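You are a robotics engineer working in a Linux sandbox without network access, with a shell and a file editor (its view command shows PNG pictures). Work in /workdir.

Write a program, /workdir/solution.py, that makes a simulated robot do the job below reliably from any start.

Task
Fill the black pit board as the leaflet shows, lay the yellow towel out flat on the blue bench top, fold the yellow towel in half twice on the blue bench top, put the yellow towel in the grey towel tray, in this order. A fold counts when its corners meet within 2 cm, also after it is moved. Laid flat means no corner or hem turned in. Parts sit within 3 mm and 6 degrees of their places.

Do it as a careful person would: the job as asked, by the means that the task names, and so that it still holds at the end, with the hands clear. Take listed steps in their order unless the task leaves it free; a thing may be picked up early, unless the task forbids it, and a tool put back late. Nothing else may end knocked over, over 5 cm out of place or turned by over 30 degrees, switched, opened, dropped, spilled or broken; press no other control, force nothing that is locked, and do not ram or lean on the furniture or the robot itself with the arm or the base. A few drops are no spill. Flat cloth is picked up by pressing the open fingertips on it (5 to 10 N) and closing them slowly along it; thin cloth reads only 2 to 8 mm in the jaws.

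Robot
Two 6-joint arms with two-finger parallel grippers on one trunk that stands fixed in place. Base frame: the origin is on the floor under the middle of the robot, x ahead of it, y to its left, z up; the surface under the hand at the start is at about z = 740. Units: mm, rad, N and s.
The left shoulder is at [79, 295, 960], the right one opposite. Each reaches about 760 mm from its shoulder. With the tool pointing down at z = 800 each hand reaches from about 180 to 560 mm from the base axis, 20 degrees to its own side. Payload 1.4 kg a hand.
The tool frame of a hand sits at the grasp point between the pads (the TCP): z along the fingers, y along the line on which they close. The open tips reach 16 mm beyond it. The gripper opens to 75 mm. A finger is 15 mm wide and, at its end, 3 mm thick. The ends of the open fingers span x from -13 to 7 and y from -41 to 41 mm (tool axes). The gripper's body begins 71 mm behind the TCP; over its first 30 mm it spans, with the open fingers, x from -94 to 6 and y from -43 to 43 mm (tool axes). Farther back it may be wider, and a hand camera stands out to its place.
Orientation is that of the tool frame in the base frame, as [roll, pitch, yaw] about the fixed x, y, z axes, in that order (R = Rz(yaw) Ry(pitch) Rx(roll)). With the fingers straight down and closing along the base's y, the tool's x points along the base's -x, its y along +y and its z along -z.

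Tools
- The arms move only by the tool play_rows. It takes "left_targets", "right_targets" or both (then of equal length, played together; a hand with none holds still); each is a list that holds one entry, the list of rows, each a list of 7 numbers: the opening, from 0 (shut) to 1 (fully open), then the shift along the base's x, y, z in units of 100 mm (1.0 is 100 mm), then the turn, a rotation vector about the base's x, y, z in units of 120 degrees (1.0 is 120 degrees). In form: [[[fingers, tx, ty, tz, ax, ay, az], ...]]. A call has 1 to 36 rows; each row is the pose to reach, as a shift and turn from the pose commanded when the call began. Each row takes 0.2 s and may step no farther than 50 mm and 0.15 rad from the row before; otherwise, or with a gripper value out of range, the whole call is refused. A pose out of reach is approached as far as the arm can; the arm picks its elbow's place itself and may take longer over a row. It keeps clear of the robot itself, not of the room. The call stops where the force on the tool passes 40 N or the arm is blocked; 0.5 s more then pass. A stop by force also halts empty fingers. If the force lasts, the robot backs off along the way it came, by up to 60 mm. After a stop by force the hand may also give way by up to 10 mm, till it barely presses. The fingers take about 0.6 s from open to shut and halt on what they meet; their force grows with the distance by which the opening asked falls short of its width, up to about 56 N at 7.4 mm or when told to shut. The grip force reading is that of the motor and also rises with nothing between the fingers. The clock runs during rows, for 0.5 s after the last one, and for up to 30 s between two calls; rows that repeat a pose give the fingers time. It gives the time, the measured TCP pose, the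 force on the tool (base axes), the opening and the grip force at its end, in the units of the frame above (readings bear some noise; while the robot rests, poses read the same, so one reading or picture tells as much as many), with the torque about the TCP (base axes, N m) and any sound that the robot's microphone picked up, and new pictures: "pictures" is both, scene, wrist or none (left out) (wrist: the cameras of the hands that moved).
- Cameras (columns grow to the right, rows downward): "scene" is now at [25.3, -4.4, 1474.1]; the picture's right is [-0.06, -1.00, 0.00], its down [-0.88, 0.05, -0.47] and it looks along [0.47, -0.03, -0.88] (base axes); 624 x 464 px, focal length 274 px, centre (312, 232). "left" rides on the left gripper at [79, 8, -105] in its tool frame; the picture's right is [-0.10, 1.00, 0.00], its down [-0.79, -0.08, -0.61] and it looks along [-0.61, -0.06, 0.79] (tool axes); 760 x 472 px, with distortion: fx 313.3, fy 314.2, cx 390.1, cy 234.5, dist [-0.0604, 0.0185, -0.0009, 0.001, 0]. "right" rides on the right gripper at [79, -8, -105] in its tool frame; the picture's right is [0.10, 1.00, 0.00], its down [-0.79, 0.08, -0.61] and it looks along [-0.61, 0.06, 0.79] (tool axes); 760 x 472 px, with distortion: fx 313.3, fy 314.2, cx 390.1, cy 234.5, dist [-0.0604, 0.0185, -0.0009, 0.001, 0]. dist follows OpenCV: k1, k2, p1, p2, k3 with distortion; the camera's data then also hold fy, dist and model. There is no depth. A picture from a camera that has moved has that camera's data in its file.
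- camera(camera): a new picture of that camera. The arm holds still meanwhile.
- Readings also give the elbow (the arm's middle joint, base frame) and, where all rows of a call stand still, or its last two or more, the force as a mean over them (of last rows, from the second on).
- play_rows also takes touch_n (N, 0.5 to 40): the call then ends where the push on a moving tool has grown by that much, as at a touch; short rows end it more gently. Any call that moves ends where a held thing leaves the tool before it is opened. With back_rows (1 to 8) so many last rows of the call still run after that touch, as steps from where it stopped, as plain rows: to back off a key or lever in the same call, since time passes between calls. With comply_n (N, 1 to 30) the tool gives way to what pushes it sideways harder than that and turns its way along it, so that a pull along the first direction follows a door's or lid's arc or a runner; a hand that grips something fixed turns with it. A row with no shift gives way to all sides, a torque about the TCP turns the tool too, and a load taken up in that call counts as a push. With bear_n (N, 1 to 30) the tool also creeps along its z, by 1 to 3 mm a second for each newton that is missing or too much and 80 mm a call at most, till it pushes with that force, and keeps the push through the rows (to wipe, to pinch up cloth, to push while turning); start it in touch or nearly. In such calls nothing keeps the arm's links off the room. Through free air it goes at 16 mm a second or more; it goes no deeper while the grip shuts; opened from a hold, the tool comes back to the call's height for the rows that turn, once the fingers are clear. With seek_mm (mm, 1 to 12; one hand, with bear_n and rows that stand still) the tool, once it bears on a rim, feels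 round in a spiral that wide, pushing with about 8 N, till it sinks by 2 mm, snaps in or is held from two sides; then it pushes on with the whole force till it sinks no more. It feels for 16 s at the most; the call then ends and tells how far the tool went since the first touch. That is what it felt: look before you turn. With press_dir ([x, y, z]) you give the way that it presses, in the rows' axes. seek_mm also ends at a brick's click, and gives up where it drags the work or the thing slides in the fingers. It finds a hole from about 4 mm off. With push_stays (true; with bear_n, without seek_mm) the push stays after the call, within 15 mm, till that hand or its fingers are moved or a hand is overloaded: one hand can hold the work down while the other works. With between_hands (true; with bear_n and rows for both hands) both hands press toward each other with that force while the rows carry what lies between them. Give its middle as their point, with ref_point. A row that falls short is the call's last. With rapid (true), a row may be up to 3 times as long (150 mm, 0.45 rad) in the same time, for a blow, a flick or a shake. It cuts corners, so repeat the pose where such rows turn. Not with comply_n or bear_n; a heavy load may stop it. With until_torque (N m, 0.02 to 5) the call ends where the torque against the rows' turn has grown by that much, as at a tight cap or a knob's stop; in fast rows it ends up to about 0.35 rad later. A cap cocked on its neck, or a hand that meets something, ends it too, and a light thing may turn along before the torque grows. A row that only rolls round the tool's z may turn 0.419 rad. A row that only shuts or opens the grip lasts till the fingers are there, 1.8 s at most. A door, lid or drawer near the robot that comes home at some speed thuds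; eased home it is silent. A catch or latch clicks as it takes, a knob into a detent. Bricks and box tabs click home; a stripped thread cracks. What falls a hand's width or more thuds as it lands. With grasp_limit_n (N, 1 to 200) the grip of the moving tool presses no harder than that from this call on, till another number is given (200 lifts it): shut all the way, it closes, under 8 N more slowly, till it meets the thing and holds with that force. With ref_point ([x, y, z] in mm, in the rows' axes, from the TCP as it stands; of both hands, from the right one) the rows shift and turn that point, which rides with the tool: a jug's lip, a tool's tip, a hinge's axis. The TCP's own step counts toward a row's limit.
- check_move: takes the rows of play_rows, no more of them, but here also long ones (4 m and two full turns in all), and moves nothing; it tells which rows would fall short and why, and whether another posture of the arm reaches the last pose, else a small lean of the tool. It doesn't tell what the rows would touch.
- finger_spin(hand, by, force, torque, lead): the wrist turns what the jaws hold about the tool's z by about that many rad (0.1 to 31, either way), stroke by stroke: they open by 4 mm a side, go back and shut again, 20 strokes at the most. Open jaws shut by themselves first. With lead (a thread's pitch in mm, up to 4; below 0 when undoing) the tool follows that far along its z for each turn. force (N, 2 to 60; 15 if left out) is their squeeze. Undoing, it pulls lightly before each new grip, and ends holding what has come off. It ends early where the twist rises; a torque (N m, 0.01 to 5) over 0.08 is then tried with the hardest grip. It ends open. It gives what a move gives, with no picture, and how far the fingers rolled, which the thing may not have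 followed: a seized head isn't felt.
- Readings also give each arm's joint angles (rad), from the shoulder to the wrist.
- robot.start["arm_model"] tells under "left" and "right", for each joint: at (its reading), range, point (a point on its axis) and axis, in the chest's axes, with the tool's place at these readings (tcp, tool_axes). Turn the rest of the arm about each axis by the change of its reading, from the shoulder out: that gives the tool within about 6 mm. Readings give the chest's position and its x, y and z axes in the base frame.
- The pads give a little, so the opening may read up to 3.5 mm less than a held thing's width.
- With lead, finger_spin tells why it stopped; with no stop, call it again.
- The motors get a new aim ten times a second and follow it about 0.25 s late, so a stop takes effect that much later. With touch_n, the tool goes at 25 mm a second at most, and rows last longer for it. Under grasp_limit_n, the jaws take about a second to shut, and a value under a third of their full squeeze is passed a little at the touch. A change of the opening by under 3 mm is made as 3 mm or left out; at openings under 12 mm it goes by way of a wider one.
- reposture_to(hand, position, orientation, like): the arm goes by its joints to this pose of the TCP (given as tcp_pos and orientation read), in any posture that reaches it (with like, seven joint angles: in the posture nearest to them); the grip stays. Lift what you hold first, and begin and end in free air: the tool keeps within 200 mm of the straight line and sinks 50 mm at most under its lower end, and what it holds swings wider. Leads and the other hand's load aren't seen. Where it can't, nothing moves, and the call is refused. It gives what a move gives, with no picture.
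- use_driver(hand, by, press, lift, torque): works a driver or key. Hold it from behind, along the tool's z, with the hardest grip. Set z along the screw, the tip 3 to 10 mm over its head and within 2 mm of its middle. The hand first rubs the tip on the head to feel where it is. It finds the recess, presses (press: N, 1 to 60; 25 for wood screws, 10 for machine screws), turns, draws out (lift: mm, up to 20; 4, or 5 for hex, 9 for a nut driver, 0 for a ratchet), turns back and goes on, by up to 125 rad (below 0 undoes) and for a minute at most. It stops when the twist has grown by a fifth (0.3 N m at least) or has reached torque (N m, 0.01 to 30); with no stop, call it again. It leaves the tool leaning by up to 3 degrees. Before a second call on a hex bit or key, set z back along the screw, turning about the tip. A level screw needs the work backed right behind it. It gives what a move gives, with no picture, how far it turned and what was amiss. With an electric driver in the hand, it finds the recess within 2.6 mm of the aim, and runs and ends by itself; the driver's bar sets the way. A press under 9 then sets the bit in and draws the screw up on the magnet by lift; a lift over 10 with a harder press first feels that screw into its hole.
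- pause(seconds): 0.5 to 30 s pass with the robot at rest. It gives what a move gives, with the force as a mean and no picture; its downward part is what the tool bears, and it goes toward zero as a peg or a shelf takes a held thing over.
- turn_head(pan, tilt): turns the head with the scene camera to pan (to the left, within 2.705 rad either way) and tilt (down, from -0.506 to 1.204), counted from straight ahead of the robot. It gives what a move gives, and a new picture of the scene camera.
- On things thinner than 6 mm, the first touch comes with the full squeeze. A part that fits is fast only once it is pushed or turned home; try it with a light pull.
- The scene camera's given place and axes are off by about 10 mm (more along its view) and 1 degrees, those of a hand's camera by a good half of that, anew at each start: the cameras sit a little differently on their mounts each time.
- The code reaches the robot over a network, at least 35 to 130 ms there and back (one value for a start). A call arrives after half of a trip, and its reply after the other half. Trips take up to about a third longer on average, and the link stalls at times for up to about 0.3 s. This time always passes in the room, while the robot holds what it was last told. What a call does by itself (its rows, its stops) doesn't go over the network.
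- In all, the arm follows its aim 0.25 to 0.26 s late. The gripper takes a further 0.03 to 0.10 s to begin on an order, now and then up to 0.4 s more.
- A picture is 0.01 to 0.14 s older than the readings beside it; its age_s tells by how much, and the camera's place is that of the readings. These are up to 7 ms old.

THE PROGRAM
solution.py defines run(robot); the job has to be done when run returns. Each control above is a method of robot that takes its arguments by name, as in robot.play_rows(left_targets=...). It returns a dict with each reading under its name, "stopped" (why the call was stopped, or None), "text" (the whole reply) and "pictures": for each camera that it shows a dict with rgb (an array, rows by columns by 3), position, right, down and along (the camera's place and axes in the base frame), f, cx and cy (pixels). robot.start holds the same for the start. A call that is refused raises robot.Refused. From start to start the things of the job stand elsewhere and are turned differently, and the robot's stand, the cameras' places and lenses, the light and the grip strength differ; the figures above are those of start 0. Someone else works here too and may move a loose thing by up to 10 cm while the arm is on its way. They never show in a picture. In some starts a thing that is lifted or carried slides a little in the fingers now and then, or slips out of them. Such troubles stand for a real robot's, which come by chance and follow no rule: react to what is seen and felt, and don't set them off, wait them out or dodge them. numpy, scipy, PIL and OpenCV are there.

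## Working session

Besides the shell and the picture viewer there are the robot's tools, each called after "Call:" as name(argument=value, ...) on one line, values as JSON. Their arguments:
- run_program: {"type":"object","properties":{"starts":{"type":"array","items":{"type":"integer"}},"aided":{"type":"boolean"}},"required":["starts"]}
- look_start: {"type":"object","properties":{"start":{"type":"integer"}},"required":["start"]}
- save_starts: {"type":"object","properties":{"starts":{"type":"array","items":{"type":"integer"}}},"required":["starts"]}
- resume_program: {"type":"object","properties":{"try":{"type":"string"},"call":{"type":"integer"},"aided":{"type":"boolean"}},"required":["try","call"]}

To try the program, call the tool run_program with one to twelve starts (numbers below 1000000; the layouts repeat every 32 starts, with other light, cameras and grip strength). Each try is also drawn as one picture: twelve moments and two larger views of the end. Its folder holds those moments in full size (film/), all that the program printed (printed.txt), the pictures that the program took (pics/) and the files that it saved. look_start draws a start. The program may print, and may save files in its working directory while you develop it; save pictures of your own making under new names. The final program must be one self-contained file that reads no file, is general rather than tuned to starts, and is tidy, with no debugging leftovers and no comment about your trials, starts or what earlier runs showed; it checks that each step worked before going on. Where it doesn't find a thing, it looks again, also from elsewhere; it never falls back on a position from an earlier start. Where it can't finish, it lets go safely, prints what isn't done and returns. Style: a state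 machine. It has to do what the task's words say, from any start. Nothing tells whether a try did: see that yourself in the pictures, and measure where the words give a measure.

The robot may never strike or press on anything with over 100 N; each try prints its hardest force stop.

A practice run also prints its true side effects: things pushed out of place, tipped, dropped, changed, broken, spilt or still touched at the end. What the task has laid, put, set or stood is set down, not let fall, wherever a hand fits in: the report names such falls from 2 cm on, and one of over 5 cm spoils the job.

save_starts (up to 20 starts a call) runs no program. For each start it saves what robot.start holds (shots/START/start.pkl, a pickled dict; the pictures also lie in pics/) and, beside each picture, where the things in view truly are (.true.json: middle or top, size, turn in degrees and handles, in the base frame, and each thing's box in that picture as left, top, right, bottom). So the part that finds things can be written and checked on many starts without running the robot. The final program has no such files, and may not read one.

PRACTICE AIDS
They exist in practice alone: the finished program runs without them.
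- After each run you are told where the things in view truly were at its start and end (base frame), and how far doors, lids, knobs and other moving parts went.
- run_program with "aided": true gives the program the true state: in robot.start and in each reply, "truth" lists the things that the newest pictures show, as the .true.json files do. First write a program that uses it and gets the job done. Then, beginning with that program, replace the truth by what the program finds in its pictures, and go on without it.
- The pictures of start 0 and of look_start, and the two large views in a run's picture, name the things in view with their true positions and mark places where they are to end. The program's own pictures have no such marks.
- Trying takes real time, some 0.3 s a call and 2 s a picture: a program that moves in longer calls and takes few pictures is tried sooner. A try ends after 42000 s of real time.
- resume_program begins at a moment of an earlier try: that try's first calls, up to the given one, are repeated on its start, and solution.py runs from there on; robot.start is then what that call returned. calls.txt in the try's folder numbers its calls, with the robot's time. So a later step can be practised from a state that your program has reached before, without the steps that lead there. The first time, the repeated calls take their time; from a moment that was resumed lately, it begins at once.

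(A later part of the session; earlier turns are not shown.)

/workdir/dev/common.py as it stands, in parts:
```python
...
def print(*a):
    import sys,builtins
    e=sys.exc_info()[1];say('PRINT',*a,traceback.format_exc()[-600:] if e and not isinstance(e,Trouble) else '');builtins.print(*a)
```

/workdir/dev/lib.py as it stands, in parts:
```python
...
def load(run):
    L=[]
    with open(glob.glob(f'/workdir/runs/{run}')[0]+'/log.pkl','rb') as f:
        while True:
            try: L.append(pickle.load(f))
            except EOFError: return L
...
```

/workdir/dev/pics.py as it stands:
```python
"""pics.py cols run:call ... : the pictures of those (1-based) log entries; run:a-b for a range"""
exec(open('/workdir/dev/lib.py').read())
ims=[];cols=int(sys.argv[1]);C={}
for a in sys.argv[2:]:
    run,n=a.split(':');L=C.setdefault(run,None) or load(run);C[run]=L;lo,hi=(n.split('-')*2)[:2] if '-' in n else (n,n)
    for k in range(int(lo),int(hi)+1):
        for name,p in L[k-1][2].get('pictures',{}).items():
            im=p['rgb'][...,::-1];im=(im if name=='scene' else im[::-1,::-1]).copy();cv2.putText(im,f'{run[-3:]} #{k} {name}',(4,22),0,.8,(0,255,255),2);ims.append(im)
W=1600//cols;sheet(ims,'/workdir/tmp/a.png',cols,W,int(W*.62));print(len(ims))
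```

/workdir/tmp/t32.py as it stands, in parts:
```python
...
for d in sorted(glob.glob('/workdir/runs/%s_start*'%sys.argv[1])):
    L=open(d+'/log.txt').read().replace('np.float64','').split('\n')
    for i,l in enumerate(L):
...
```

View /workdir/tmp/a.png

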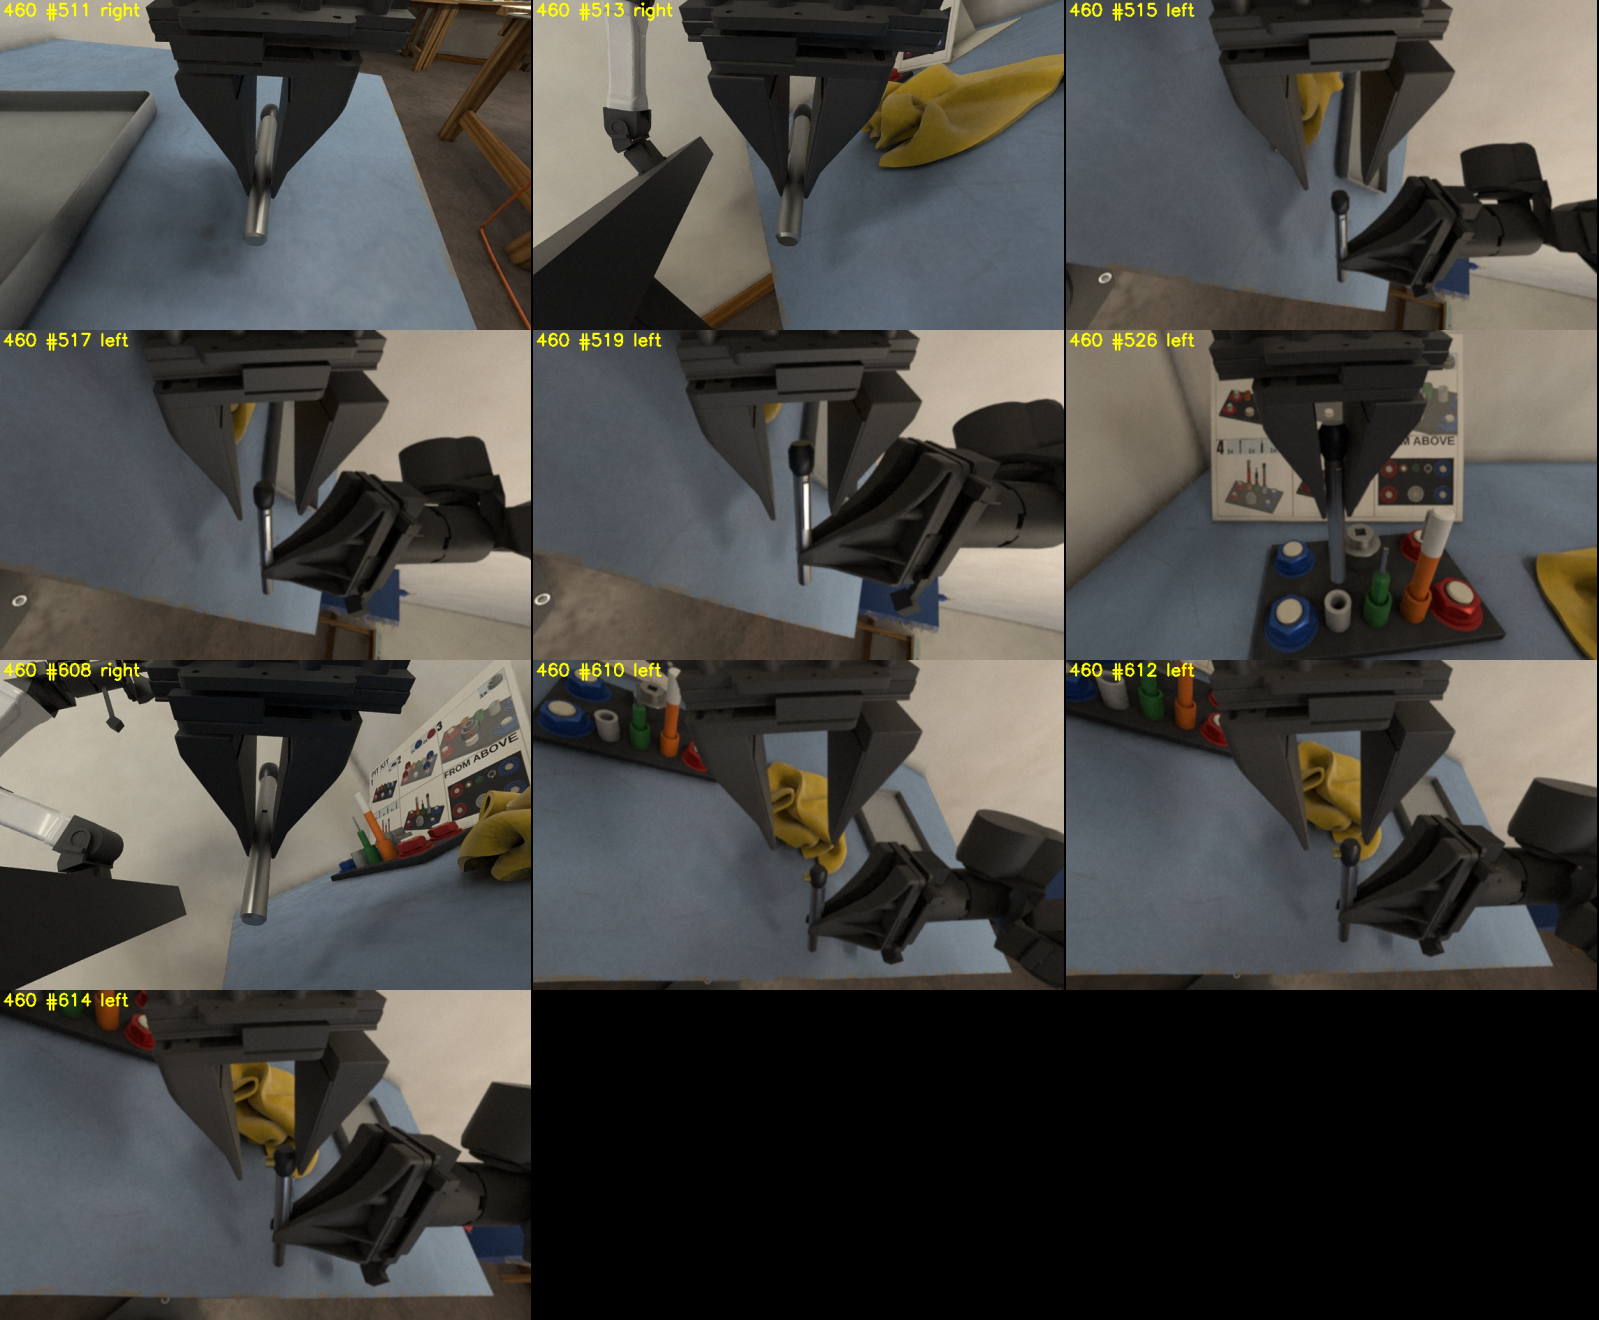

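```bash
cd /workdir; F='s/np.float64//g; s/array//g; s/, /,/g'; sed "$F" runs/041_start463/log.txt | awk '{ n=substr($3,2)+0; if (n>25 && n<260) print }' | grep -vE "sight_seat" | cut -c1-200 | head -70; echo; sed "$F" runs/041_start472/log.txt | grep -B6 -A5 -E "PRINT Setback" | grep -v sight_seat| cut -c1-200
```

```text
 161  42.0 #27 calib right [1.5,4.6,8.2,19.9,2.6,4.7,5.2,2.9] [-25.9   4.6  -1.9] [527.  266.3 740. ] []
 242  64.8 #40 calib left [3.4,3.9,3.1,2.7,3.6,7.9] [-8.9 -1.9  7.7] [527.  266.3 740. ] []
 265  71.0 #43 locate ('red wheel nut',(([265.,438.,752.]),(1.0)),[267.0,435.0,750.0])
 287  76.1 #47 locate ('red wheel nut',(([232.,386.,751.]),(1.0)),[235.0,383.0,750.0])
 318  83.7 #54 pick l w35.3 hold [-7.7 -0.  23.1] tilt 20.6
 382  94.4 #66 lower ((0.3),([-3.8, 1.8, 5.4]))
 402  97.6 #70 seat ('red wheel nut',(([ 0. ,-0.4,58. ]),1,[528.0,266.0,763.0],68.0),(0.89),[('red',None)])
 422 101.1 #72 locate ('red wheel nut',(([336.,143.,750.]),(1.0)),[339.0,146.0,750.0])
 462 109.2 #79   stop: stopped in row 1 (left hand): the force on the tool passed its limit at 69 N (the readings are from after the stop); the commanded pose is now the measured one
 462 109.2 #79 pick TROUBLE the red wheel nut is not in the jaws
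 462 109.2 #79 seat_part TROUBLE the red wheel nut is not in the jaws
 462 109.2 #79 PRINT Setback: the red wheel nut is not in the jaws. 
 495 116.8 #82 find_board (([528. ,267.2,740. ]),1.1918897333029272)
 517 121.1 #86 search_board ('red wheel nut',None,[(([-189.,  74.,  10.]),0),(([-15., 31.,140.]),6)])
 536 124.7 #88 recover 
 564 130.5 #90 locate ('red wheel nut',(([388.,114.,750.]),(1.0)),[389.0,118.0,750.0])
 607 138.1 #96   stop: stopped in row 3 (left hand): the force on the tool passed its limit at 43 N (the readings are from after the stop); the commanded pose is now the measured one
 607 138.1 #96 pick TROUBLE the arm met something
 607 138.1 #96 seat_part TROUBLE the arm met something
 607 138.1 #96 PRINT Setback: the arm met something. 
 649 145.8 #99 find_board (([528.4,266.6,740. ]),1.1923715271059985)
 668 149.7 #103 search_board ('red wheel nut',None,[(([-189.,  70.,  12.]),0),(([-31.,  2.,141.]),6)])
 687 153.4 #105 recover 
 711 159.4 #107 locate ('red wheel nut',(([391.,113.,752.]),(1.0)),[392.0,117.0,750.0])
 758 168.6 #113   stop: stopped in row 4 (left hand): the force on the tool passed its limit at 43 N (the readings are from after the stop); the commanded pose is now the measured one
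 758 168.6 #113 pick TROUBLE the arm met something
 758 168.6 #113 seat_part TROUBLE the arm met something
 758 168.6 #113 PRINT Setback: the arm met something. 
 802 178.5 #116 find_board (([528.4,267.4,740. ]),1.1935093910323105)
 824 182.9 #120 search_board ('red wheel nut',None,[(([-189.,  70.,  12.]),0),(([-29., -7.,142.]),7)])
 844 186.9 #122 recover 
 870 193.0 #124 locate ('red wheel nut',(([391.,112.,752.]),(1.0)),[392.0,117.0,750.0])
 910 201.2 #130   stop: stopped in row 5 (left hand): the force on the tool passed its limit at 42 N (the readings are from after the stop); the commanded pose is now the measured one
 910 201.2 #130 pick TROUBLE the arm met something
 910 201.2 #130 seat_part TROUBLE the arm met something
 910 201.2 #130 PRINT Setback: the arm met something. 
 948 208.9 #133 find_board (([528. ,264.8,740. ]),1.1908676724059235)
 969 213.3 #137 search_board ('red wheel nut',None,[(([-188.,  69.,  11.]),0),(([-33., 13.,141.]),15)])
 986 216.8 #139 recover 
1011 222.5 #141 locate ('red wheel nut',(([393.,112.,751.]),(1.0)),[393.0,117.0,750.0])
1052 230.4 #147   stop: stopped in row 3 (left hand): the force on the tool passed its limit at 42 N (the readings are from after the stop); the commanded pose is now the measured one
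1052 230.4 #147 pick TROUBLE the arm met something
1052 230.4 #147 seat_part TROUBLE the arm met something
1052 230.4 #147 PRINT Setback: the arm met something. 
1090 239.0 #150 find_board (([528.5,267.1,740. ]),1.1931689310310614)
1111 243.0 #154 search_board ('red wheel nut',None,[(([-189.,  69.,  11.]),0),(([-32.,  4.,143.]),5)])
1129 246.8 #156 recover 
1154 252.6 #158 locate ('red wheel nut',(([392.,113.,752.]),(1.0)),[393.0,117.0,750.0])
1199 260.8 #164   stop: stopped in row 7 (left hand): the force on the tool passed its limit at 46 N (the readings are from after the stop); the commanded pose is now the measured one
1199 260.8 #164 pick TROUBLE the arm met something
1199 260.8 #164 seat_part TROUBLE the arm met something
1199 260.8 #164 PRINT Setback: the arm met something. 
1241 269.4 #167 find_board (([527.6,267.8,740. ]),1.193870387557589)
1260 273.3 #171 search_board ('red wheel nut',None,[(([-187.,  37.,  12.]),0),(([-37., -7.,141.]),3)])
1281 277.4 #173 recover 
1309 283.6 #175 locate ('red wheel nut',(([422.,104.,751.]),(1.0)),[424.0,109.0,750.0])
1343 291.4 #182 pick l w35.3 hold [-2.7  0.  23. ] tilt 0.3
1395 299.3 #193 lower ((-0.4),([ 0.4,-0.2, 0.4]))
1407 301.6 #196 at_home ('red wheel nut',(0.22))
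1407 301.6 #196 seat ('red wheel nut',(([-0.3, 0.4,10. ]),0,[528.0,266.0,763.0],68.0),(0.95),[('red',(0.22)),('red',(0.96))])
1422 305.1 #198 locate ('blue wheel nut',(([270.,324.,751.]),(1.0)),[272.0,324.0,750.0])
1463 314.9 #205 pick l w35.3 hold [ 6.1 -0.  24. ] tilt -30.1
1474 317.5 #206   stop: stopped in row 9 (left hand): the held thing left the tool; the commanded pose is now the measured one
1474 317.5 #206 seat TROUBLE the arm was stopped on its way
1474 317.5 #206 seat_part TROUBLE the arm was stopped on its way
1474 317.5 #206 PRINT Setback: the arm was stopped on its way. 
1492 321.4 #209 find_board (([528.7,264.8,740. ]),1.1898245493844124)
1508 325.0 #213 search_board ('blue wheel nut',None,[(([-234.,   9.,  11.]),0),(([-13.,149., 11.]),180)])
1523 328.2 #215 recover 
1545 333.9 #217 locate ('blue wheel nut',(([384.,310.,751.]),(-1.0)),[385.0,310.0,750.0])

 969 199.6 #159 lower ((-1.0),([ 0.4,-0.3,-2.3]))
 982 202.1 #162 seat ('socket',(([ 0.3,-1. ,21. ]),0,[560.0,485.0,763.0],91.0),(0.94),[('red',(0.89)),('red',None),('blu',None),('blu',(0.68)),('soc',(1.0))])
1001 206.5 #164 locate ('valve tool',(([359., 98.,747.]),(-0.0)),[357.0,91.0,746.0])
1038 214.8 #172 pick r w12.0 hold [-10.8  -0.   20.8] tilt 69.8
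1143 233.2 #183 hand_over TROUBLE the valve tool is not in the jaws
1143 233.2 #183 seat_part TROUBLE the valve tool is not in the jaws
1143 233.2 #183 PRINT Setback: the valve tool is not in the jaws. 
1160 235.8 #184   stop: stopped in row 8 (left hand): the held thing left the tool; the commanded pose is now the measured one
1160 235.8 #184 put_aside TROUBLE the arm was stopped on its way
1160 235.8 #184 recover TROUBLE the arm was stopped on its way
1160 235.8 #184 PRINT Setback: the arm was stopped on its way. 
1252 250.7 #192 put_aside TROUBLE DROPPED
1252 250.7 #192 recover TROUBLE DROPPED
1252 250.7 #192 PRINT Setback: DROPPED. 
1256 252.1 #193 search_board ('valve tool',(740.0,([-398., 204., 131.]),(-0.0)),[(([-390., 167.,   6.]),90)])
1276 256.3 #195 recover 
1301 263.2 #197 locate ('valve tool',(([399.,102.,747.]),(-0.0)),[398.0,93.0,747.0])
1373 272.7 #205 pick r w12.0 hold [-8.5  0.  23.6] tilt 59.9
1507 294.4 #219 hand_over l w11.7 hold [-18.4  -0.   57.4] tilt 20.1
--
2325 418.9 #339 lower ((37.1),([-0.2, 0.5, 8.5]))
2336 420.3 #340 seat TROUBLE the paint marker did not go home
2336 420.3 #340 seat_part TROUBLE the paint marker did not go home
2336 420.3 #340 PRINT Setback: the paint marker did not go home. 
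2392 428.8 #344 lower ((-1.4),([-1.6, 0.4, 0.8]))
2404 431.2 #346 put_aside 
2409 432.3 #347 search_board ('paint marker',(740.0,([-340., 235.,   8.]),(0.0)),[(([-364., 204.,   8.]),90)])
2432 437.2 #349 recover 
2457 443.3 #351 locate ('paint marker',(([369.,132.,748.]),(-0.0)),[364.0,117.0,747.0])
```

```bash
cd /workdir; cat src/50_arms.py src/60_moving.py
```

```text
# ---------------------------------------------------------------- the arms and their motion

FULL_OPENING = 75.0
JOINT_WEIGHTS = np.array([3.0, 3.0, 2.5, 1.5, 1.0, 0.8])


def finger_points():
    """Points on the left finger's skin, with its pad at y = 0."""
    points = []
    for z in (16, 10, 3, -5, -14, -24, -35, -46, -58, -70):
        edge, thin = (np.interp(-z, (-16, 2.4, 27, 55), v) for v in ((-5.5, -21, -43, -58), (2, 4.2, 10, 20)))
        thick = np.interp(-z, (-16, 12, 48), (3, 7, 22))
        shares = np.linspace(0, 1, 2 + int((8 - edge) / 14))
        points += [[edge + s * (8 - edge), thin + s * (thick - thin), z, 0] for s in shares]
        points += [[edge, 0, z, 0], [8, 0, z, 0]]
    return np.array(points, float)


FINGER_BALLS = finger_points()
HAND_BALLS = np.array(
    [[x, y, -87, 21] for x in (-78, -44, -10) for y in (-27, 0, 27)]
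    + [[-44, 0, -125, 47], [-44, 0, -166, 50], [25, 0, -115, 16], [55, 0, -115, 16], [87, 0, -115, 22]],
    float,
)


def hand_balls(width):
    finger = FINGER_BALLS + [0, width / 2, 0, 0]
    return np.vstack([finger, finger * [1, -1, 1, 1], HAND_BALLS])


def placed(T, balls):
    """Balls, given as rows of x, y, z and radius, moved by T."""
    return np.c_[apply(T, balls[:, :3]), balls[:, 3]]


def gap(balls, things, most=80.0):
    """The least distance between some balls and (solids, pose) pairs."""
    for solids, T in things:
        local = (balls[:, :3] - T[:3, 3]) @ T[:3, :3]
        low, high = (local - balls[:, 3:]).min(0), (local + balls[:, 3:]).max(0)
        for solid in solids:
            if np.maximum(low - solid.high, solid.low - high).max() < most:
                outside = (local @ solid.planes[:, :3].T + solid.planes[:, 3]).max(1)
                most = min(most, (outside - balls[:, 3]).min())
    return most


def gap_between(balls, others):
    return (cdist(balls[:, :3], others[:, :3]) - balls[:, 3:] - others[:, 3]).min()


def elbow_room(hand, T):
    """How far a hand stays from its own shoulder and upper arm."""
    base, elbow = (F[:3, 3] for F in frames(hand, angles_for(hand, T))[:2])
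    upper_arm = np.c_[np.linspace(base, elbow, 7), np.full(7, 48)]
    column = np.c_[np.linspace(shoulder(hand), shoulder(hand) - UP * 90, 4), np.full(4, 62)]
    return gap_between(placed(T, HAND_BALLS), np.vstack([upper_arm, column]))


def between(A, B, share):
    turn = rotm(share * rotvec(B[:3, :3] @ A[:3, :3].T))
    return pose(A[:3, 3] + share * (B[:3, 3] - A[:3, 3]), turn @ A[:3, :3])


def strides(A, B):
    """How many rows at full speed lie between two poses."""
    d = offset(A, B)
    return max(norm(d[:3]) / 45, norm(d[3:]) / 0.135)


def line(A, B, steps=8):
    return [between(A, B, share) for share in np.linspace(0, 1, steps + 1)[1:]]


class Arm:
    """What an arm reads and was told, how its true pose differs from that, and what it holds."""

    def __init__(self, hand, reply):
        self.hand = hand
        self.offsets, self.sag, self.shift = np.zeros(6), np.full(3, rad(0.3)), np.zeros(3)
        self.mount = CAMERA_MOUNT[hand]
        self.opening, self.held, self.hold = FULL_OPENING, None, None
        self.note(reply)
        self.aim = self.read

    def note(self, reply):
        turn = Rotation.from_euler("xyz", reply[self.hand + "_orientation"]).as_matrix()
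        self.read = pose(reply[self.hand + "_tcp_pos"], turn)
        self.angles = angles_for(self.hand, self.read)
        self.width = reply[self.hand + "_gripper_width"]
        self.force = np.array(reply[self.hand + "_ft_force"])

    def slack(self, angles):
        """How far the true joint angles lie from the ones that are read."""
        return self.offsets + np.r_[0, self.sag * weight_torques(angles), 0, 0]

    def true(self, read):
        angles = angles_for(self.hand, read)
        return shifted(frames(self.hand, angles + self.slack(angles))[-1], self.shift)

    def angles_at(self, T):
        """The joint angles that are read at a true pose."""
        angles = angles_for(self.hand, shifted(T, -self.shift))
        return angles - self.slack(angles - self.slack(angles))

    def reading_at(self, T):
        return frames(self.hand, self.angles_at(T))[-1]

    @property
    def T(self):
        return self.true(self.read)

    def leeway(self, T):
        """How far the joints are from their limits at a true pose (rad)."""
        angles = self.angles_at(T)
        return min((angles - LOWEST).min(), (HIGHEST - angles).min())

    def distance(self, T):
        """How far the joints have to turn to get to a pose."""
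        return norm((self.angles_at(T) - self.angles) * JOINT_WEIGHTS)

    def sweep(self, A, B, steps=None):
        """The true poses on the way from A to B when all joints turn evenly."""
        a, b = (angles_for(self.hand, shifted(T, -self.shift)) for T in (A, B))
        shares = np.linspace(0, 1, 1 + (steps or max(2, math.ceil(abs(b - a) @ [16, 16, 12, 7, 5, 4]))))[1:]
        return [shifted(frames(self.hand, a + share * (b - a))[-1], self.shift) for share in shares]

    def balls(self, T, width=None, loaded=True):
        """Balls that cover the arm, and what it holds, at a true pose."""
        parts = [hand_balls(max(self.width, self.opening) if width is None else width)]
        if loaded and self.held is not None:
            parts.append(placed(self.hold, self.held.balls))
        angles = angles_for(self.hand, shifted(T, -self.shift))
        base, elbow, wrist = (F[:3, 3] + self.shift for F in frames(self.hand, angles)[:3])
        links = [[*(elbow + s * (wrist - elbow)), 55] for s in (0, 0.25, 0.5, 0.75, 1)] + [[*(base + elbow) / 2, 55]]
        return np.vstack([placed(T, np.vstack(parts)), links])


class Rig:
    """Plays paths of true tool poses on the robot and takes its pictures."""

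    def __init__(self, robot):
        self.robot = robot
        self.arms = {hand: Arm(hand, robot.start) for hand in SIDE}
        self.head_error = np.eye(4)

    def call(self, control, **arguments):
        try:
            reply = getattr(self.robot, control)(**arguments)
        except self.robot.Refused as refusal:
            raise Trouble(f"the robot refused a move: {refusal}")
        for arm in self.arms.values():
            if arm.hand + "_tcp_pos" in reply:
                arm.note(reply)
        return reply

    def play(self, paths, speed=1.0, rest=0, trust=0.0, **options):
        """Follow paths of equal length in step; tells whether the robot stopped short.

        With trust 1 the rows count from where the arms were read, which takes out their lag.
        """
        nodes = {}
        if any(arm.leeway(T) < -0.15 for arm in paths for T in paths[arm]):
            raise Trouble("a pose is out of reach")
        for arm, path in paths.items():
            arm.aim = between(arm.aim, arm.read, trust)
            nodes[arm] = [arm.aim] + [arm.reading_at(T) for T in path]
        lengths = np.max([[strides(A, B) for A, B in zip(n, n[1:])] for n in nodes.values()], axis=0)
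        run = np.r_[0, np.cumsum(lengths + 1e-6)]
        count = max(1, math.ceil(run[-1] / speed - 0.01))
        marks = np.linspace(0, 1, count + 1)[1:]
        if count > 2:
            marks = np.cumsum(np.r_[0.5, np.ones(count - 1), 0.5]) / count
        places = np.interp(np.r_[marks, np.ones(rest)] * run[-1], run, np.arange(len(run)))
        rows = {arm: [pose_along(n, place) for place in places] for arm, n in nodes.items()}
        for first in range(0, len(places), 36):
            if self.send({arm: r[first : first + 36] for arm, r in rows.items()}, **options):
                return True
        return False

    def send(self, rows, openings=None, **options):
        for arm, poses in rows.items():
            widths = openings[arm] if openings else [arm.opening] * len(poses)
            options[arm.hand + "_targets"] = [[as_row(arm.aim, T, w) for T, w in zip(poses, widths)]]
        reply = self.call("play_rows", pictures="none", **options)
        stopped = reply["stopped"] or "out of reach" in reply["text"]
        for arm, poses in rows.items():
            arm.aim = arm.read if stopped else poses[-1]
        return stopped

    def straight(self, goals, speed=1.0, **options):
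        return self.play({arm: line(arm.true(arm.aim), T) for arm, T in goals.items()}, speed, **options)

    def settle(self, goals, within=1.0, tries=3, speed=0.5):
        """Go straight to nearby poses and correct the lag of the soft joints."""
        for _ in range(tries):
            if all(norm(offset(arm.T, T) * [1, 1, 1, 60, 60, 60]) < within for arm, T in goals.items()):
                return
            if self.play({arm: line(arm.T, T) for arm, T in goals.items()}, speed, trust=1.0):
                raise Trouble("the arm met something")

    def grip(self, openings, rows=1, **options):
        """Set the jaws, in so many even steps."""
        steps = {arm: np.linspace(arm.opening, width, rows + 1)[1:] for arm, width in openings.items()}
        for arm, width in openings.items():
            arm.opening = width
        return self.send({arm: [arm.aim] * rows for arm in openings}, steps, **options)

    def press(self, arms, force, rows, **options):
        """Creep down till the hands bear with a force; the aims are unknown until they lift again."""
        return self.send({arm: [arm.aim] * rows for arm in arms}, bear_n=force, press_dir=[0, 0, -1], **options)

    def ease_off(self, arm):
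        """Take the load off a hand that presses, till it begins to rise."""
        height = arm.T[2, 3]
        for _ in range(6):
            if arm.T[2, 3] < height + 1:
                self.send({arm: [shifted(arm.aim, UP * 8)]})
        arm.aim = arm.read

    def lift(self, shifts):
        """Raise hands that press on something, and take the aims from where they come to rest."""
        starts = {arm: arm.true(arm.aim) for arm in shifts}
        self.play({arm: [within_reach(arm, T, shifted(T, shifts[arm]))] for arm, T in starts.items()}, 0.4)
        for arm in shifts:
            arm.aim = arm.read

    def hand_view(self, arm):
        picture = self.call("camera", camera=arm.hand)["pictures"][arm.hand]
        return View(picture, arm.T @ arm.mount, gripper(arm.T, arm.width))

    def head_view(self):
        picture = self.call("camera", camera="scene")["pictures"]["scene"]
        axes = Rotation.from_matrix(np.array([picture["right"], picture["down"], picture["along"]]).T).as_matrix()
        return View(picture, pose(picture["position"], axes) @ self.head_error)


def within_reach(arm, start, goal):
    """The last pose on the straight line to a goal that the arm can take."""
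    return [start, *itertools.takewhile(lambda T: arm.leeway(T) > -0.02, line(start, goal))][-1]


def pose_along(nodes, place):
    k = min(int(place), len(nodes) - 2)
    return between(nodes[k], nodes[k + 1], place - k)


def as_row(start, T, width):
    turn = rotvec(T[:3, :3] @ start[:3, :3].T) / rad(120)
    return [float(v) for v in (min(1, max(0, width / FULL_OPENING)), *(T[:3, 3] - start[:3, 3]) / 100, *turn)]


def parked(hand):
    """A pose in which the arm hides nothing of the bench from the head."""
    return tool([280, 300 * SIDE[hand], 1300], 0, rad(90))
# ---------------------------------------------------------------- getting about without touching

SIGHT_LINE = unit([-0.33, 0.0, 0.94])
ARMS_APART = 22
WHIMS = np.arange(9) + 2.0


def strain(arm, T):
    """How awkward a pose is for the arm; infinite where it cannot be held."""
    leeway, elbow = arm.leeway(T), arm.angles_at(T)[2]
    return math.inf if leeway < 0.04 or elbow < 0.6 else max(0, 0.3 - leeway) * 5 + max(0, 1.1 - elbow) * 4


def crowding(clearance, least=3.0):
    return math.inf if clearance < least else max(0, 12 - clearance) / 4


def least_costly(choices, surcharge):
    """The best of some (cost, ...) choices, or None; the surcharge is only reckoned for those that can win."""
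    best = (math.inf,)
    for choice in sorted(choices, key=lambda choice: choice[0]):
        if choice[0] >= best[0]:
            break
        best = min(best, (choice[0] + surcharge(choice), *choice[1:]), key=lambda choice: choice[0])
    return best if best[0] < math.inf else None


def shortest_way(arm, poses, is_clear):
    """The poses along the shortest clear route from the first pose to the second, by way of the others."""
    angles = [arm.angles_at(T) * JOINT_WEIGHTS for T in poses]
    lengths, legs = cdist(angles, angles) + 0.05, {}
    while True:
        before = shortest_path(lengths, indices=0, return_predecessors=True)[1]
        if before[1] < 0:
            return None
        route = [1]
        while route[0] != 0:
            route.insert(0, before[route[0]])
        for leg in zip(route, route[1:]):
            if leg not in legs:
                legs[leg] = arm.sweep(poses[leg[0]], poses[leg[1]])
                if not all(is_clear(T) for T in legs[leg]):
                    lengths[leg] = 0
                    break
        else:
            return [T for leg in zip(route, route[1:]) for T in legs[leg]]


def aside(hand):
    """Where an arm waits while the other works."""
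    return tool([330, 290 if hand == "left" else -380, 1040], 0, rad(30))


class Mover:
    """Chooses poses and ways for the arms that keep clear of the scene and of each other."""

    def __init__(self, rig, scene):
        self.rig, self.scene, self.arms = rig, scene, rig.arms
        self.misses = 0

    def whim(self, T):
        """A cost for a pose that changes with each miss, so that a step is not tried the same way again."""
        return self.misses and min(self.misses, 3) * (1 + math.sin(self.misses * 2.1 + T[:3, :3].ravel() @ WHIMS)) / 2

    def other(self, arm):
        return self.arms[OTHER[arm.hand]]

    def room(self, arm, *but, other=True):
        """A function that gives the arm's clearance at a pose; with low, the fingers may be down at the bench."""
        things = self.scene.obstacles(arm.held, self.other(arm).held, *but)
        mate = self.other(arm).balls(self.other(arm).T) if other else None

        def clearance(T, width=None, low=False, loaded=True):
            balls = arm.balls(T, width, loaded)
            heights = (balls[:, 2] - balls[:, 3])[balls[:, 3] > (15 if low else -1)] - BENCH
            most = min(75.0, heights.min())
            if T[0, 3] < 350:
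                read = arm.reading_at(T)
                most = gap(arm.balls(read, width, False), [(PLATFORM, pose())], min(most, 4 * elbow_room(arm.hand, read)))
            return gap(balls, things, min(most, gap_between(balls, mate) - ARMS_APART) if other else most)

        return clearance

    def way(self, arm, goal, margin, but=()):
        """The shortest clear way through a few raised poses; a tight start or end is left as fast as can be."""
        clearance, start = self.room(arm, *but), arm.true(arm.aim)
        ends = [(T, clearance(T)) for T in (start, goal)]
        vias = [shifted(T, [-0.2 * rise, 0, rise]) for T in (start, goal) for rise in (30, 70, 130, 210)]
        vias += [shifted(start, UP * 50), start @ pose([0, 0, -50])]
        halfway = arm.sweep(start, goal, 2)[0]
        vias += [shifted(halfway, [dx, 0, rise]) for dx in (-70, 0, 70) for rise in (40, 110, 200)]
        vias += [aside(arm.hand), tool([380, 180 * SIDE[arm.hand], 1000], 0, rad(20))]
        poses = [start, goal] + [T for T in vias if arm.leeway(T) > 0.02]
        for grace in (0, 50):

            def is_clear(T):
                gone = [max(0, norm(offset(E, T) * [1, 1, 1, 100, 100, 100]) - grace) for E, _ in ends]
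                return clearance(T) > min(margin, *(left - 1 - grace / 20 + d / 5 for (_, left), d in zip(ends, gone)))

            way = shortest_way(arm, poses, is_clear)
            if way:
                return way
        raise Trouble("there is no clear way for the arm")

    def travel(self, arm, goal, margin=25, but=(), rest=1, alone=True):
        """Go to a pose by a clear way; when the arm works alone, the other makes room for it."""
        other = self.other(arm)
        if alone and not other.held and gap_between(arm.balls(goal), other.balls(other.T)) < 60 + ARMS_APART:
            self.step_aside(other)
        if self.rig.play({arm: self.way(arm, goal, margin, but)}, 0.75 if arm.held else 1.0, rest, trust=0.5):
            raise Trouble("the arm was stopped on its way")

    def step_aside(self, arm):
        if norm(arm.T[:3, 3] - aside(arm.hand)[:3, 3]) > 40:
            if self.rig.play({arm: self.way(arm, aside(arm.hand), 25)}, trust=0.5):
                raise Trouble("the arm was stopped on its way")

    def park(self):
        """Raise both arms out of the head's sight."""
        ways = {arm: self.way(arm, parked(hand), 25) for hand, arm in self.arms.items()}
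        count = max(len(way) for way in ways.values())
        ways = {arm: [pose_along([arm.T] + way, s) for s in np.linspace(0, len(way), count + 1)[1:]] for arm, way in ways.items()}
        if self.rig.play(ways, trust=0.5):
            raise Trouble("the arms were stopped on their way up")

    def viewpoints(self, arm, target, distances, leans=(-20, 0, 15, 30, 45), margin=30):
        """Poses from which the hand's camera sees a point, the handiest first."""
        clearance, choices = self.room(arm, other=False), []
        for k, distance in enumerate(distances):
            for lean, heading in itertools.product(leans, range(-160, 161, 20)):
                T = tool(target, rad(heading), rad(lean))
                T = shifted(T, -T[:3, :3] @ (arm.mount[:3, 3] + distance * SIGHT_LINE))
                angles = arm.angles_at(T)
                if angles[2] > 0.85 and arm.leeway(T) > 0.08:
                    choices.append((arm.distance(T) + abs(lean - 15) / 30 + abs(angles[5]) + k + self.whim(T), T))
        for _, T in sorted(choices, key=lambda choice: choice[0]):
            eye = apply(T, arm.mount[:3, 3])
            blocked = first_hit(self.scene.things(), eye, unit(target - eye)[None])[0][0] < norm(target - eye) - 60
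            if not blocked and clearance(T) > margin:
                yield T

    def look_at(self, arm, target, distances, **options):
        """A picture of a point from the hand's camera, or None where the arm cannot get a view."""
        for T in self.viewpoints(arm, target, distances, **options):
            self.travel(arm, T)
            return self.rig.hand_view(arm)
        return None

    def refit(self, view, thing, spread=(6, 6, 5, 1.2, 1.2, 1.2), reach=30):
        """The outline of the board or the tray in a hand's picture, starting from where it was last seen."""
        seated = self.scene.seated() if thing is self.scene.board else []
        view = view.among(self.scene.things(thing, *seated))
        solids = thing.solids + [moved(solid, part.seat) for part in seated for solid in part.solids]
        guesses = [thing.T]
        if reach:
            tries = [thing.T @ pose([0, 0, z], rz(rad(a))) for a, z in ((0, 0), (-4, 0), (4, 0), (0, 14), (0, -14))]
            guesses = [T for _, T in slide(view, solids, tries, reach, BENCH_BLUE)[:1]]
        fits = [Fit([view], solids, T, spread, thing.T, (10, 6, 4, 3, 2), BENCH_BLUE) for T in guesses]
        return fits[0] if fits and fits[0].share > 0.6 and fits[0].count > 50 else None

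    def find_board(self, first):
        """Find the board again from farther off; gives the view that shows it."""
        board = self.scene.board
        for arm, distances in ((first, (340, 400, 280)), (self.other(first), (400, 480, 560))):
            view = self.look_at(arm, board.middle(), distances, margin=50)
            fit = view and self.refit(view, board, (40, 40, 8, 2, 2, 10), 60)
            if view and not fit:
                fit = self.scene.find(view, board, board.spot()[0], least=0.5)
            if fit:
                board.T = fit.T
                return view
        raise Trouble("the board is not to be seen")


# ---------------------------------------------------------------- calibration


def find_mount(rig, arm):
    """Where the hand's camera really sits, from the outline of the fingers in its picture."""
    view = rig.hand_view(arm)
    view.T, view.things = CAMERA_MOUNT[arm.hand], []
    solids = [moved(s, pose([0, side * arm.width / 2, 0])) for side in (1, -1) for s in FINGERS[side]] + PALM
    guesses = [pose(-view.T[:3, 2] * d) for d in range(-30, 36, 5)]
    guess = pose(slide(view, solids, guesses, 50, ANY_BACKDROP)[0][1][:3, 3])
    fit = Fit([view], solids, guess, [8, 8, 10, 0.3, 0.3, 0.3], pose(), (12, 8, 5, 3, 2), ANY_BACKDROP)
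    if fit.share < 0.6:
        raise Trouble("the fingers are unclear in the hand's picture")
    arm.mount = inv(fit.T) @ view.T


def sightings(mover, arm, thing, count):
    """See a thing from poses that differ widely; (reading, its pose in the tool frame and on the bench, weights)."""
    poses = list(mover.viewpoints(arm, thing.middle(), (290, 350, 420, 500, 580, 660), range(0, 76, 15), 60))
    angles = np.reshape([arm.angles_at(T) for T in poses], (-1, 6)) * [1.5, 1.5, 1, 1, 1, 0.5]
    nearness = np.array([np.clip(1.5 - norm(T[:3, 3] - thing.middle()) / 500, 0.2, 1) for T in poses])
    chosen = [0] if poses else []
    while len(chosen) < min(count + 3, len(poses)):
        chosen.append((cdist(angles, angles[chosen]).min(1) * nearness).argmax())
    planned, spare, found = chosen[:count], chosen[count:], []
    doubt = np.diag([0.3] * 3 + [0.001] * 3) * (1 if thing is mover.scene.board else 4)
    while planned:
        k = min(planned, key=lambda k: arm.distance(poses[k]))
        planned.remove(k)
        mover.travel(arm, poses[k], margin=60, rest=2)
        fit = mover.refit(mover.rig.hand_view(arm), thing, (40, 40, 40, 6, 6, 6), 90)
        if fit and fit.count > 100:
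            found.append((arm.read, inv(arm.T) @ fit.T, thing.T, np.linalg.cholesky(inv(fit.cov / 4 + doubt**2)).T))
        elif spare:
            planned.append(spare.pop(0))
    return found


def calibrate(arm, seen):
    """Find the joint offsets, the sag and the shift of an arm that make its sightings agree with the head's."""
    if len(seen) < 2:
        raise Trouble(f"the {arm.hand} hand has seen too little to calibrate its arm")

    def residuals(x):
        arm.offsets, arm.sag, arm.shift = rad(2.5) * x[:6], rad(0.3) + rad(0.12) * x[6:9], [12, 9, 4] * x[9:12]
        twist, misses = pose(R=rotm(rad(0.25) * x[12:])), [x]
        for read, relative, T, weights in seen:
            miss = weights @ offset(arm.true(read) @ twist @ relative, T)
            misses.append(miss / (1 + miss @ miss / 60) ** 0.25)
        return np.concatenate(misses)

    x = least_squares(residuals, np.zeros(15), max_nfev=25).x
    if np.median(abs(residuals(x)[len(x) :])) > 3:
        raise Trouble(f"the sightings of the {arm.hand} hand do not agree")
    arm.mount = pose(R=rotm(rad(0.25) * x[12:])) @ arm.mount
```

```bash
cd /workdir; python - <<'P'
exec(open('/workdir/dev/lib.py').read())
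L=load('041_start463')
for n in list(range(48,84))+list(range(164,183)):
    c,k,r,st=L[n-1];print(n,c,len(k.get('left_targets',[[]])[0]),[round(k['left_targets'][0][-1][0]*75,1)] if 'left_targets' in k else '',r.get('left_gripper_width'),r.get('left_finger_force'),r.get('left_ft_force'),st['left']['T'][:3,3].round(),[(t['centre'],t['tilt']) for t in r.get('truth',[]) if t['name']=='red wheel nut'] if c=='camera' else '')
P
python dev/pics.py 3 041_start463:49-76
```

```text
48 play_rows 8 [56.0] 55.9 0.1 [-0.8, -2.2, -0.3] [234. 388. 806.] 
49 camera 0  None None None [234. 388. 806.] [([235.0, 383.0, 750.0], 0), ([339.0, 146.0, 750.0], 0)]
50 play_rows 2 [48.0] 47.9 0.1 [0.0, 0.2, 0.6] [232. 385. 788.] 
51 play_rows 2 [48.0] 47.9 0.1 [0.1, -0.4, 0.8] [233. 387. 771.] 
52 play_rows 1 [48.0] 47.9 0.1 [0.6, 0.1, 0.5] [233. 386. 764.] 
53 play_rows 1 [0.0] 35.3 41.2 [-0.3, 0.6, 1.5] [232. 386. 766.] 
54 play_rows 2 [0.0] 35.3 41.7 [0.1, -0.1, -1.7] [232. 386. 787.] 
55 play_rows 14 [0.0] 35.3 41.1 [-1.0, -0.2, -0.9] [531. 176. 845.] 
56 camera 0  None None None [531. 176. 845.] [([534.0, 167.0, 833.0], 1), ([339.0, 146.0, 750.0], 0)]
57 play_rows 2 [0.0] 35.3 42.1 [1.6, 0.1, -0.6] [532. 178. 817.] 
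58 camera 0  None None None [532. 178. 817.] [([535.0, 172.0, 803.0], 4), ([339.0, 146.0, 750.0], 0)]
59 play_rows 1 [0.0] 35.3 42.2 [2.0, -0.1, -0.3] [532. 181. 811.] 
60 camera 0  None None None [532. 181. 811.] [([535.0, 173.0, 797.0], 5), ([339.0, 146.0, 750.0], 0)]
61 play_rows 2 [0.0] 35.3 42.3 [0.3, -0.5, 0.0] [531. 180. 797.] 
62 play_rows 2 [0.0] 35.3 42.0 [-1.2, -0.2, 0.9] [531. 182. 785.] 
63 play_rows 2 [0.0] 35.3 41.7 [-2.7, 0.0, 2.8] [531. 182. 783.] 
64 play_rows 1 [0.0] 35.3 42.0 [-4.4, 0.2, 3.3] [530. 180. 779.] 
65 play_rows 1 [0.0] 35.3 42.1 [-2.9, 1.3, 4.5] [530. 180. 779.] 
66 play_rows 1 [0.0] 35.3 41.6 [-3.8, 1.8, 5.4] [530. 181. 777.] 
67 play_rows 1 [45.0] 44.1 8.3 [-1.2, 1.2, 4.8] [530. 182. 771.] 
68 play_rows 4 [45.0] 44.1 8.0 [-0.6, 0.5, -1.7] [531. 184. 804.] 
69 play_rows 1 [45.0] 44.1 7.4 [0.3, -0.8, -0.8] [530. 183. 820.] 
70 camera 0  None None None [530. 183. 820.] [([534.0, 173.0, 812.0], 1), ([339.0, 146.0, 750.0], 0)]
71 play_rows 13 [45.0] 44.1 7.6 [0.1, -0.4, 0.3] [389. 149. 857.] 
72 camera 0  None None None [389. 149. 857.] [([379.0, 147.0, 849.0], 4), ([339.0, 146.0, 750.0], 0)]
73 play_rows 8 [56.0] 56.2 0.1 [1.2, -0.3, 0.1] [334. 140. 808.] 
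74 camera 0  None None None [334. 140. 808.] [([364.0, 128.0, 762.0], 36), ([337.0, 146.0, 750.0], 0)]
75 play_rows 1 [48.0] 48.3 0.0 [0.2, -0.4, 1.2] [339. 138. 792.] 
76 play_rows 2 [48.0] 47.9 0.1 [-1.0, -0.5, 7.5] [336. 139. 779.] 
77 play_rows 2 [48.0] 48.3 0.5 [-1.8, 0.4, 20.7] [336. 139. 779.] 
78 play_rows 2 [48.0] 48.3 0.5 [-2.8, -0.4, 30.5] [335. 140. 777.] 
79 play_rows 1 [0.0] 10.6 0.0 [-0.1, -1.0, -0.7] [330. 142. 776.] 
80 play_rows 1 [50.0] 17.9 0.1 [0.7, 0.3, -0.8] [333. 142. 776.] 
81 play_rows 7 [50.0] 17.9 0.1 [0.2, 0.2, -1.0] [433. 166. 937.] 
82 camera 0  None None None [433. 166. 937.] [([389.0, 118.0, 750.0], 0), ([440.0, 172.0, 915.0], 21)]
83 play_rows 3 [50.0] 17.9 0.0 [1.0, -0.5, -0.3] [482. 212. 894.] 
164 play_rows 7 [48.0] 18.2 0.1 [0.4, -0.1, 1.4] [428.  94. 799.] 
165 play_rows 1 [50.0] 18.2 0.1 [-0.4, -0.1, 3.3] [428.  94. 799.] 
166 play_rows 12 [50.0] 18.2 0.0 [0.3, -0.6, -0.4] [394. 214. 924.] 
167 camera 0  None None None [394. 214. 924.] [([424.0, 109.0, 750.0], 0), ([403.0, 216.0, 901.0], 16)]
168 play_rows 3 [50.0] 18.2 0.1 [0.1, 0.1, -0.4] [457. 235. 882.] 
169 camera 0  None None None [457. 235. 882.] [([424.0, 109.0, 750.0], 0), ([467.0, 237.0, 860.0], 17)]
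170 play_rows 8 [50.0] 18.2 0.1 [-2.8, 0.6, -0.6] [518. 229. 903.] 
171 camera 0  None None None [518. 229. 903.] [([424.0, 109.0, 750.0], 0), ([520.0, 231.0, 880.0], 3)]
172 play_rows 14 [50.0] 18.2 0.0 [-0.1, -1.3, -1.4] [ 280.  301. 1299.] 
173 camera 0  None None None [ 280.  301. 1299.] [([424.0, 109.0, 750.0], 0), ([294.0, 300.0, 1296.0], 79)]
174 play_rows 15 [50.0] 18.2 0.0 [-1.6, -0.1, -0.6] [397. 159. 859.] 
175 camera 0  None None None [397. 159. 859.] [([424.0, 109.0, 750.0], 0), ([399.0, 151.0, 836.0], 18)]
176 play_rows 8 [56.0] 56.2 0.0 [-1.1, 0.5, 0.1] [424. 105. 804.] 
177 camera 0  None None None [424. 105. 804.] [([424.0, 109.0, 750.0], 0), ([217.0, 64.0, 750.0], 0)]
178 play_rows 1 [48.0] 48.3 0.0 [-0.8, 0.4, -0.2] [420. 107. 787.] 
179 play_rows 2 [48.0] 48.3 0.0 [0.2, 0.2, 1.0] [421. 106. 770.] 
180 play_rows 1 [48.0] 48.3 0.0 [0.0, 0.5, -0.1] [420. 107. 764.] 
181 play_rows 1 [0.0] 35.3 40.9 [-1.0, -0.4, 1.3] [420. 108. 764.] 
182 play_rows 2 [0.0] 35.3 40.9 [1.9, -0.3, -0.9] [418. 108. 783.] 
7
```

View /workdir/tmp/a.png

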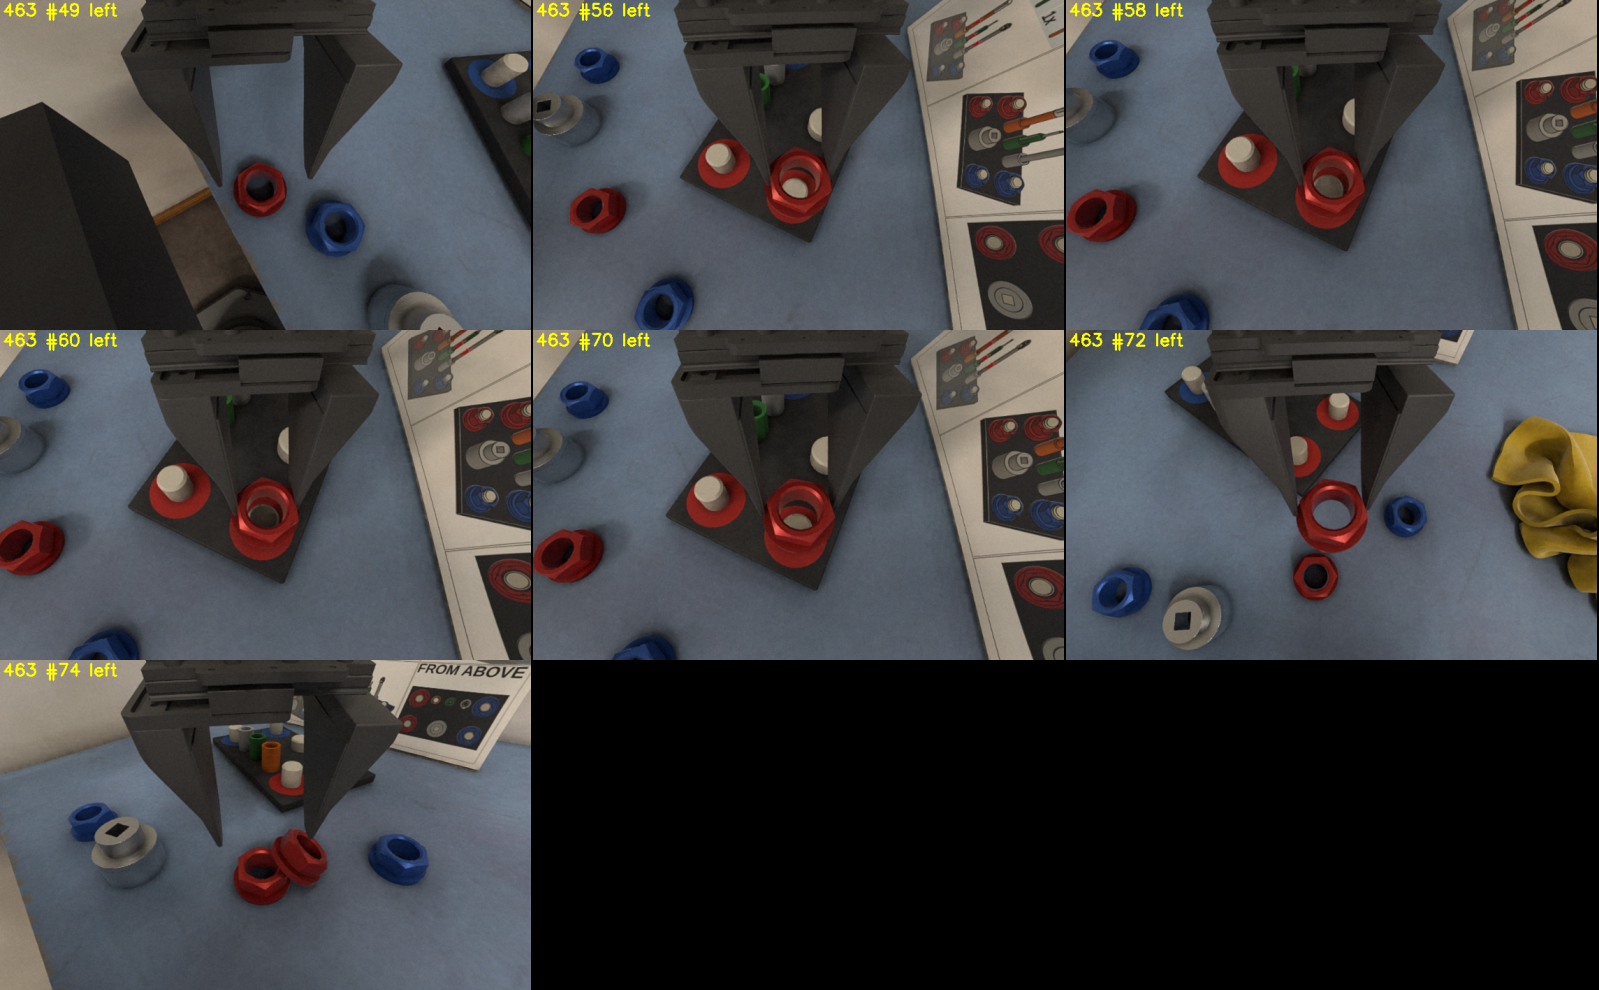

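```bash
cd /workdir; ls -d runs/03[3-9]_* runs/04* | sed 's/.*runs\///; s/_start.*//' | uniq -c | tr '\n' ' '; du -sh runs; df -h /workdir | tail -1; for r in 036 037 038 039 040 041; do echo -n "$r: seats "; cat runs/${r}_start*/log.txt 2>/dev/null | grep -cE "#[0-9]+ seat \("; done; cat runs/0{3[0-9],4[01]}_start*/log.txt | grep -oE "PRINT Setback: .*" | sort | uniq -c | sort -rn | head -30
```

```text
      1 033       1 034       4 035      12 036       2 037      12 038      12 039      12 040      12 041 18G	runs
/dev/vda        252G   21G   61G  26% /
036: seats 91
037: seats 0
038: seats 76
039: seats 96
040: seats 91
041: seats 94
     54 PRINT Setback: a pinch has not taken the layers it should. 
     27 PRINT Setback: the arm was stopped on its way. 
     21 PRINT Setback: the blue wheel nut is not in the jaws. 
     17 PRINT Setback: the pressure tester cannot be taken where it lies. 
     13 PRINT Setback: the towel is not where it was seen. 
      8 PRINT Setback: the socket does not keep still. 
      8 PRINT Setback: the arm met something. 
      7 PRINT Setback: the board does not keep still. 
      6 PRINT Setback: there is no clear way for the arm. 
      6 PRINT Setback: the place of the socket is out of reach. 
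      6 PRINT Setback: the board was not seen well enough to calibrate the arm. 
      6 PRINT Setback: DROPPED. 
      5 PRINT Setback: the socket did not go home. 
      4 PRINT Setback: the red wheel nut is not in the jaws. 
      3 PRINT Setback: the pressure tester did not go home. 
      3 PRINT Setback: the pit board is not to be seen. 
      2 PRINT Setback: the pressure tester is not in the jaws. 
      2 PRINT Setback: the paint marker is not in the jaws. 
      2 PRINT Setback: the paint marker did not go home. 
      2 PRINT Setback: a part is not in its place. 
      1 PRINT Setback: the valve tool is not in the jaws. 
      1 PRINT Setback: the towel has slipped or caught on something. 
      1 PRINT Setback: the socket cannot be seated as it is held. 
      1 PRINT Setback: the red wheel nut did not go home. 
      1 PRINT Setback: the leaflet is not to be seen. 
      1 PRINT Setback: the blue wheel nut does not sit square in the jaws. 
      1 PRINT Setback: the blue wheel nut cannot be taken where it lies. 
      1 PRINT Setback: the blue wheel nut cannot be seated as it is held. 
      1 PRINT Setback: a pose is out of reach. 
```

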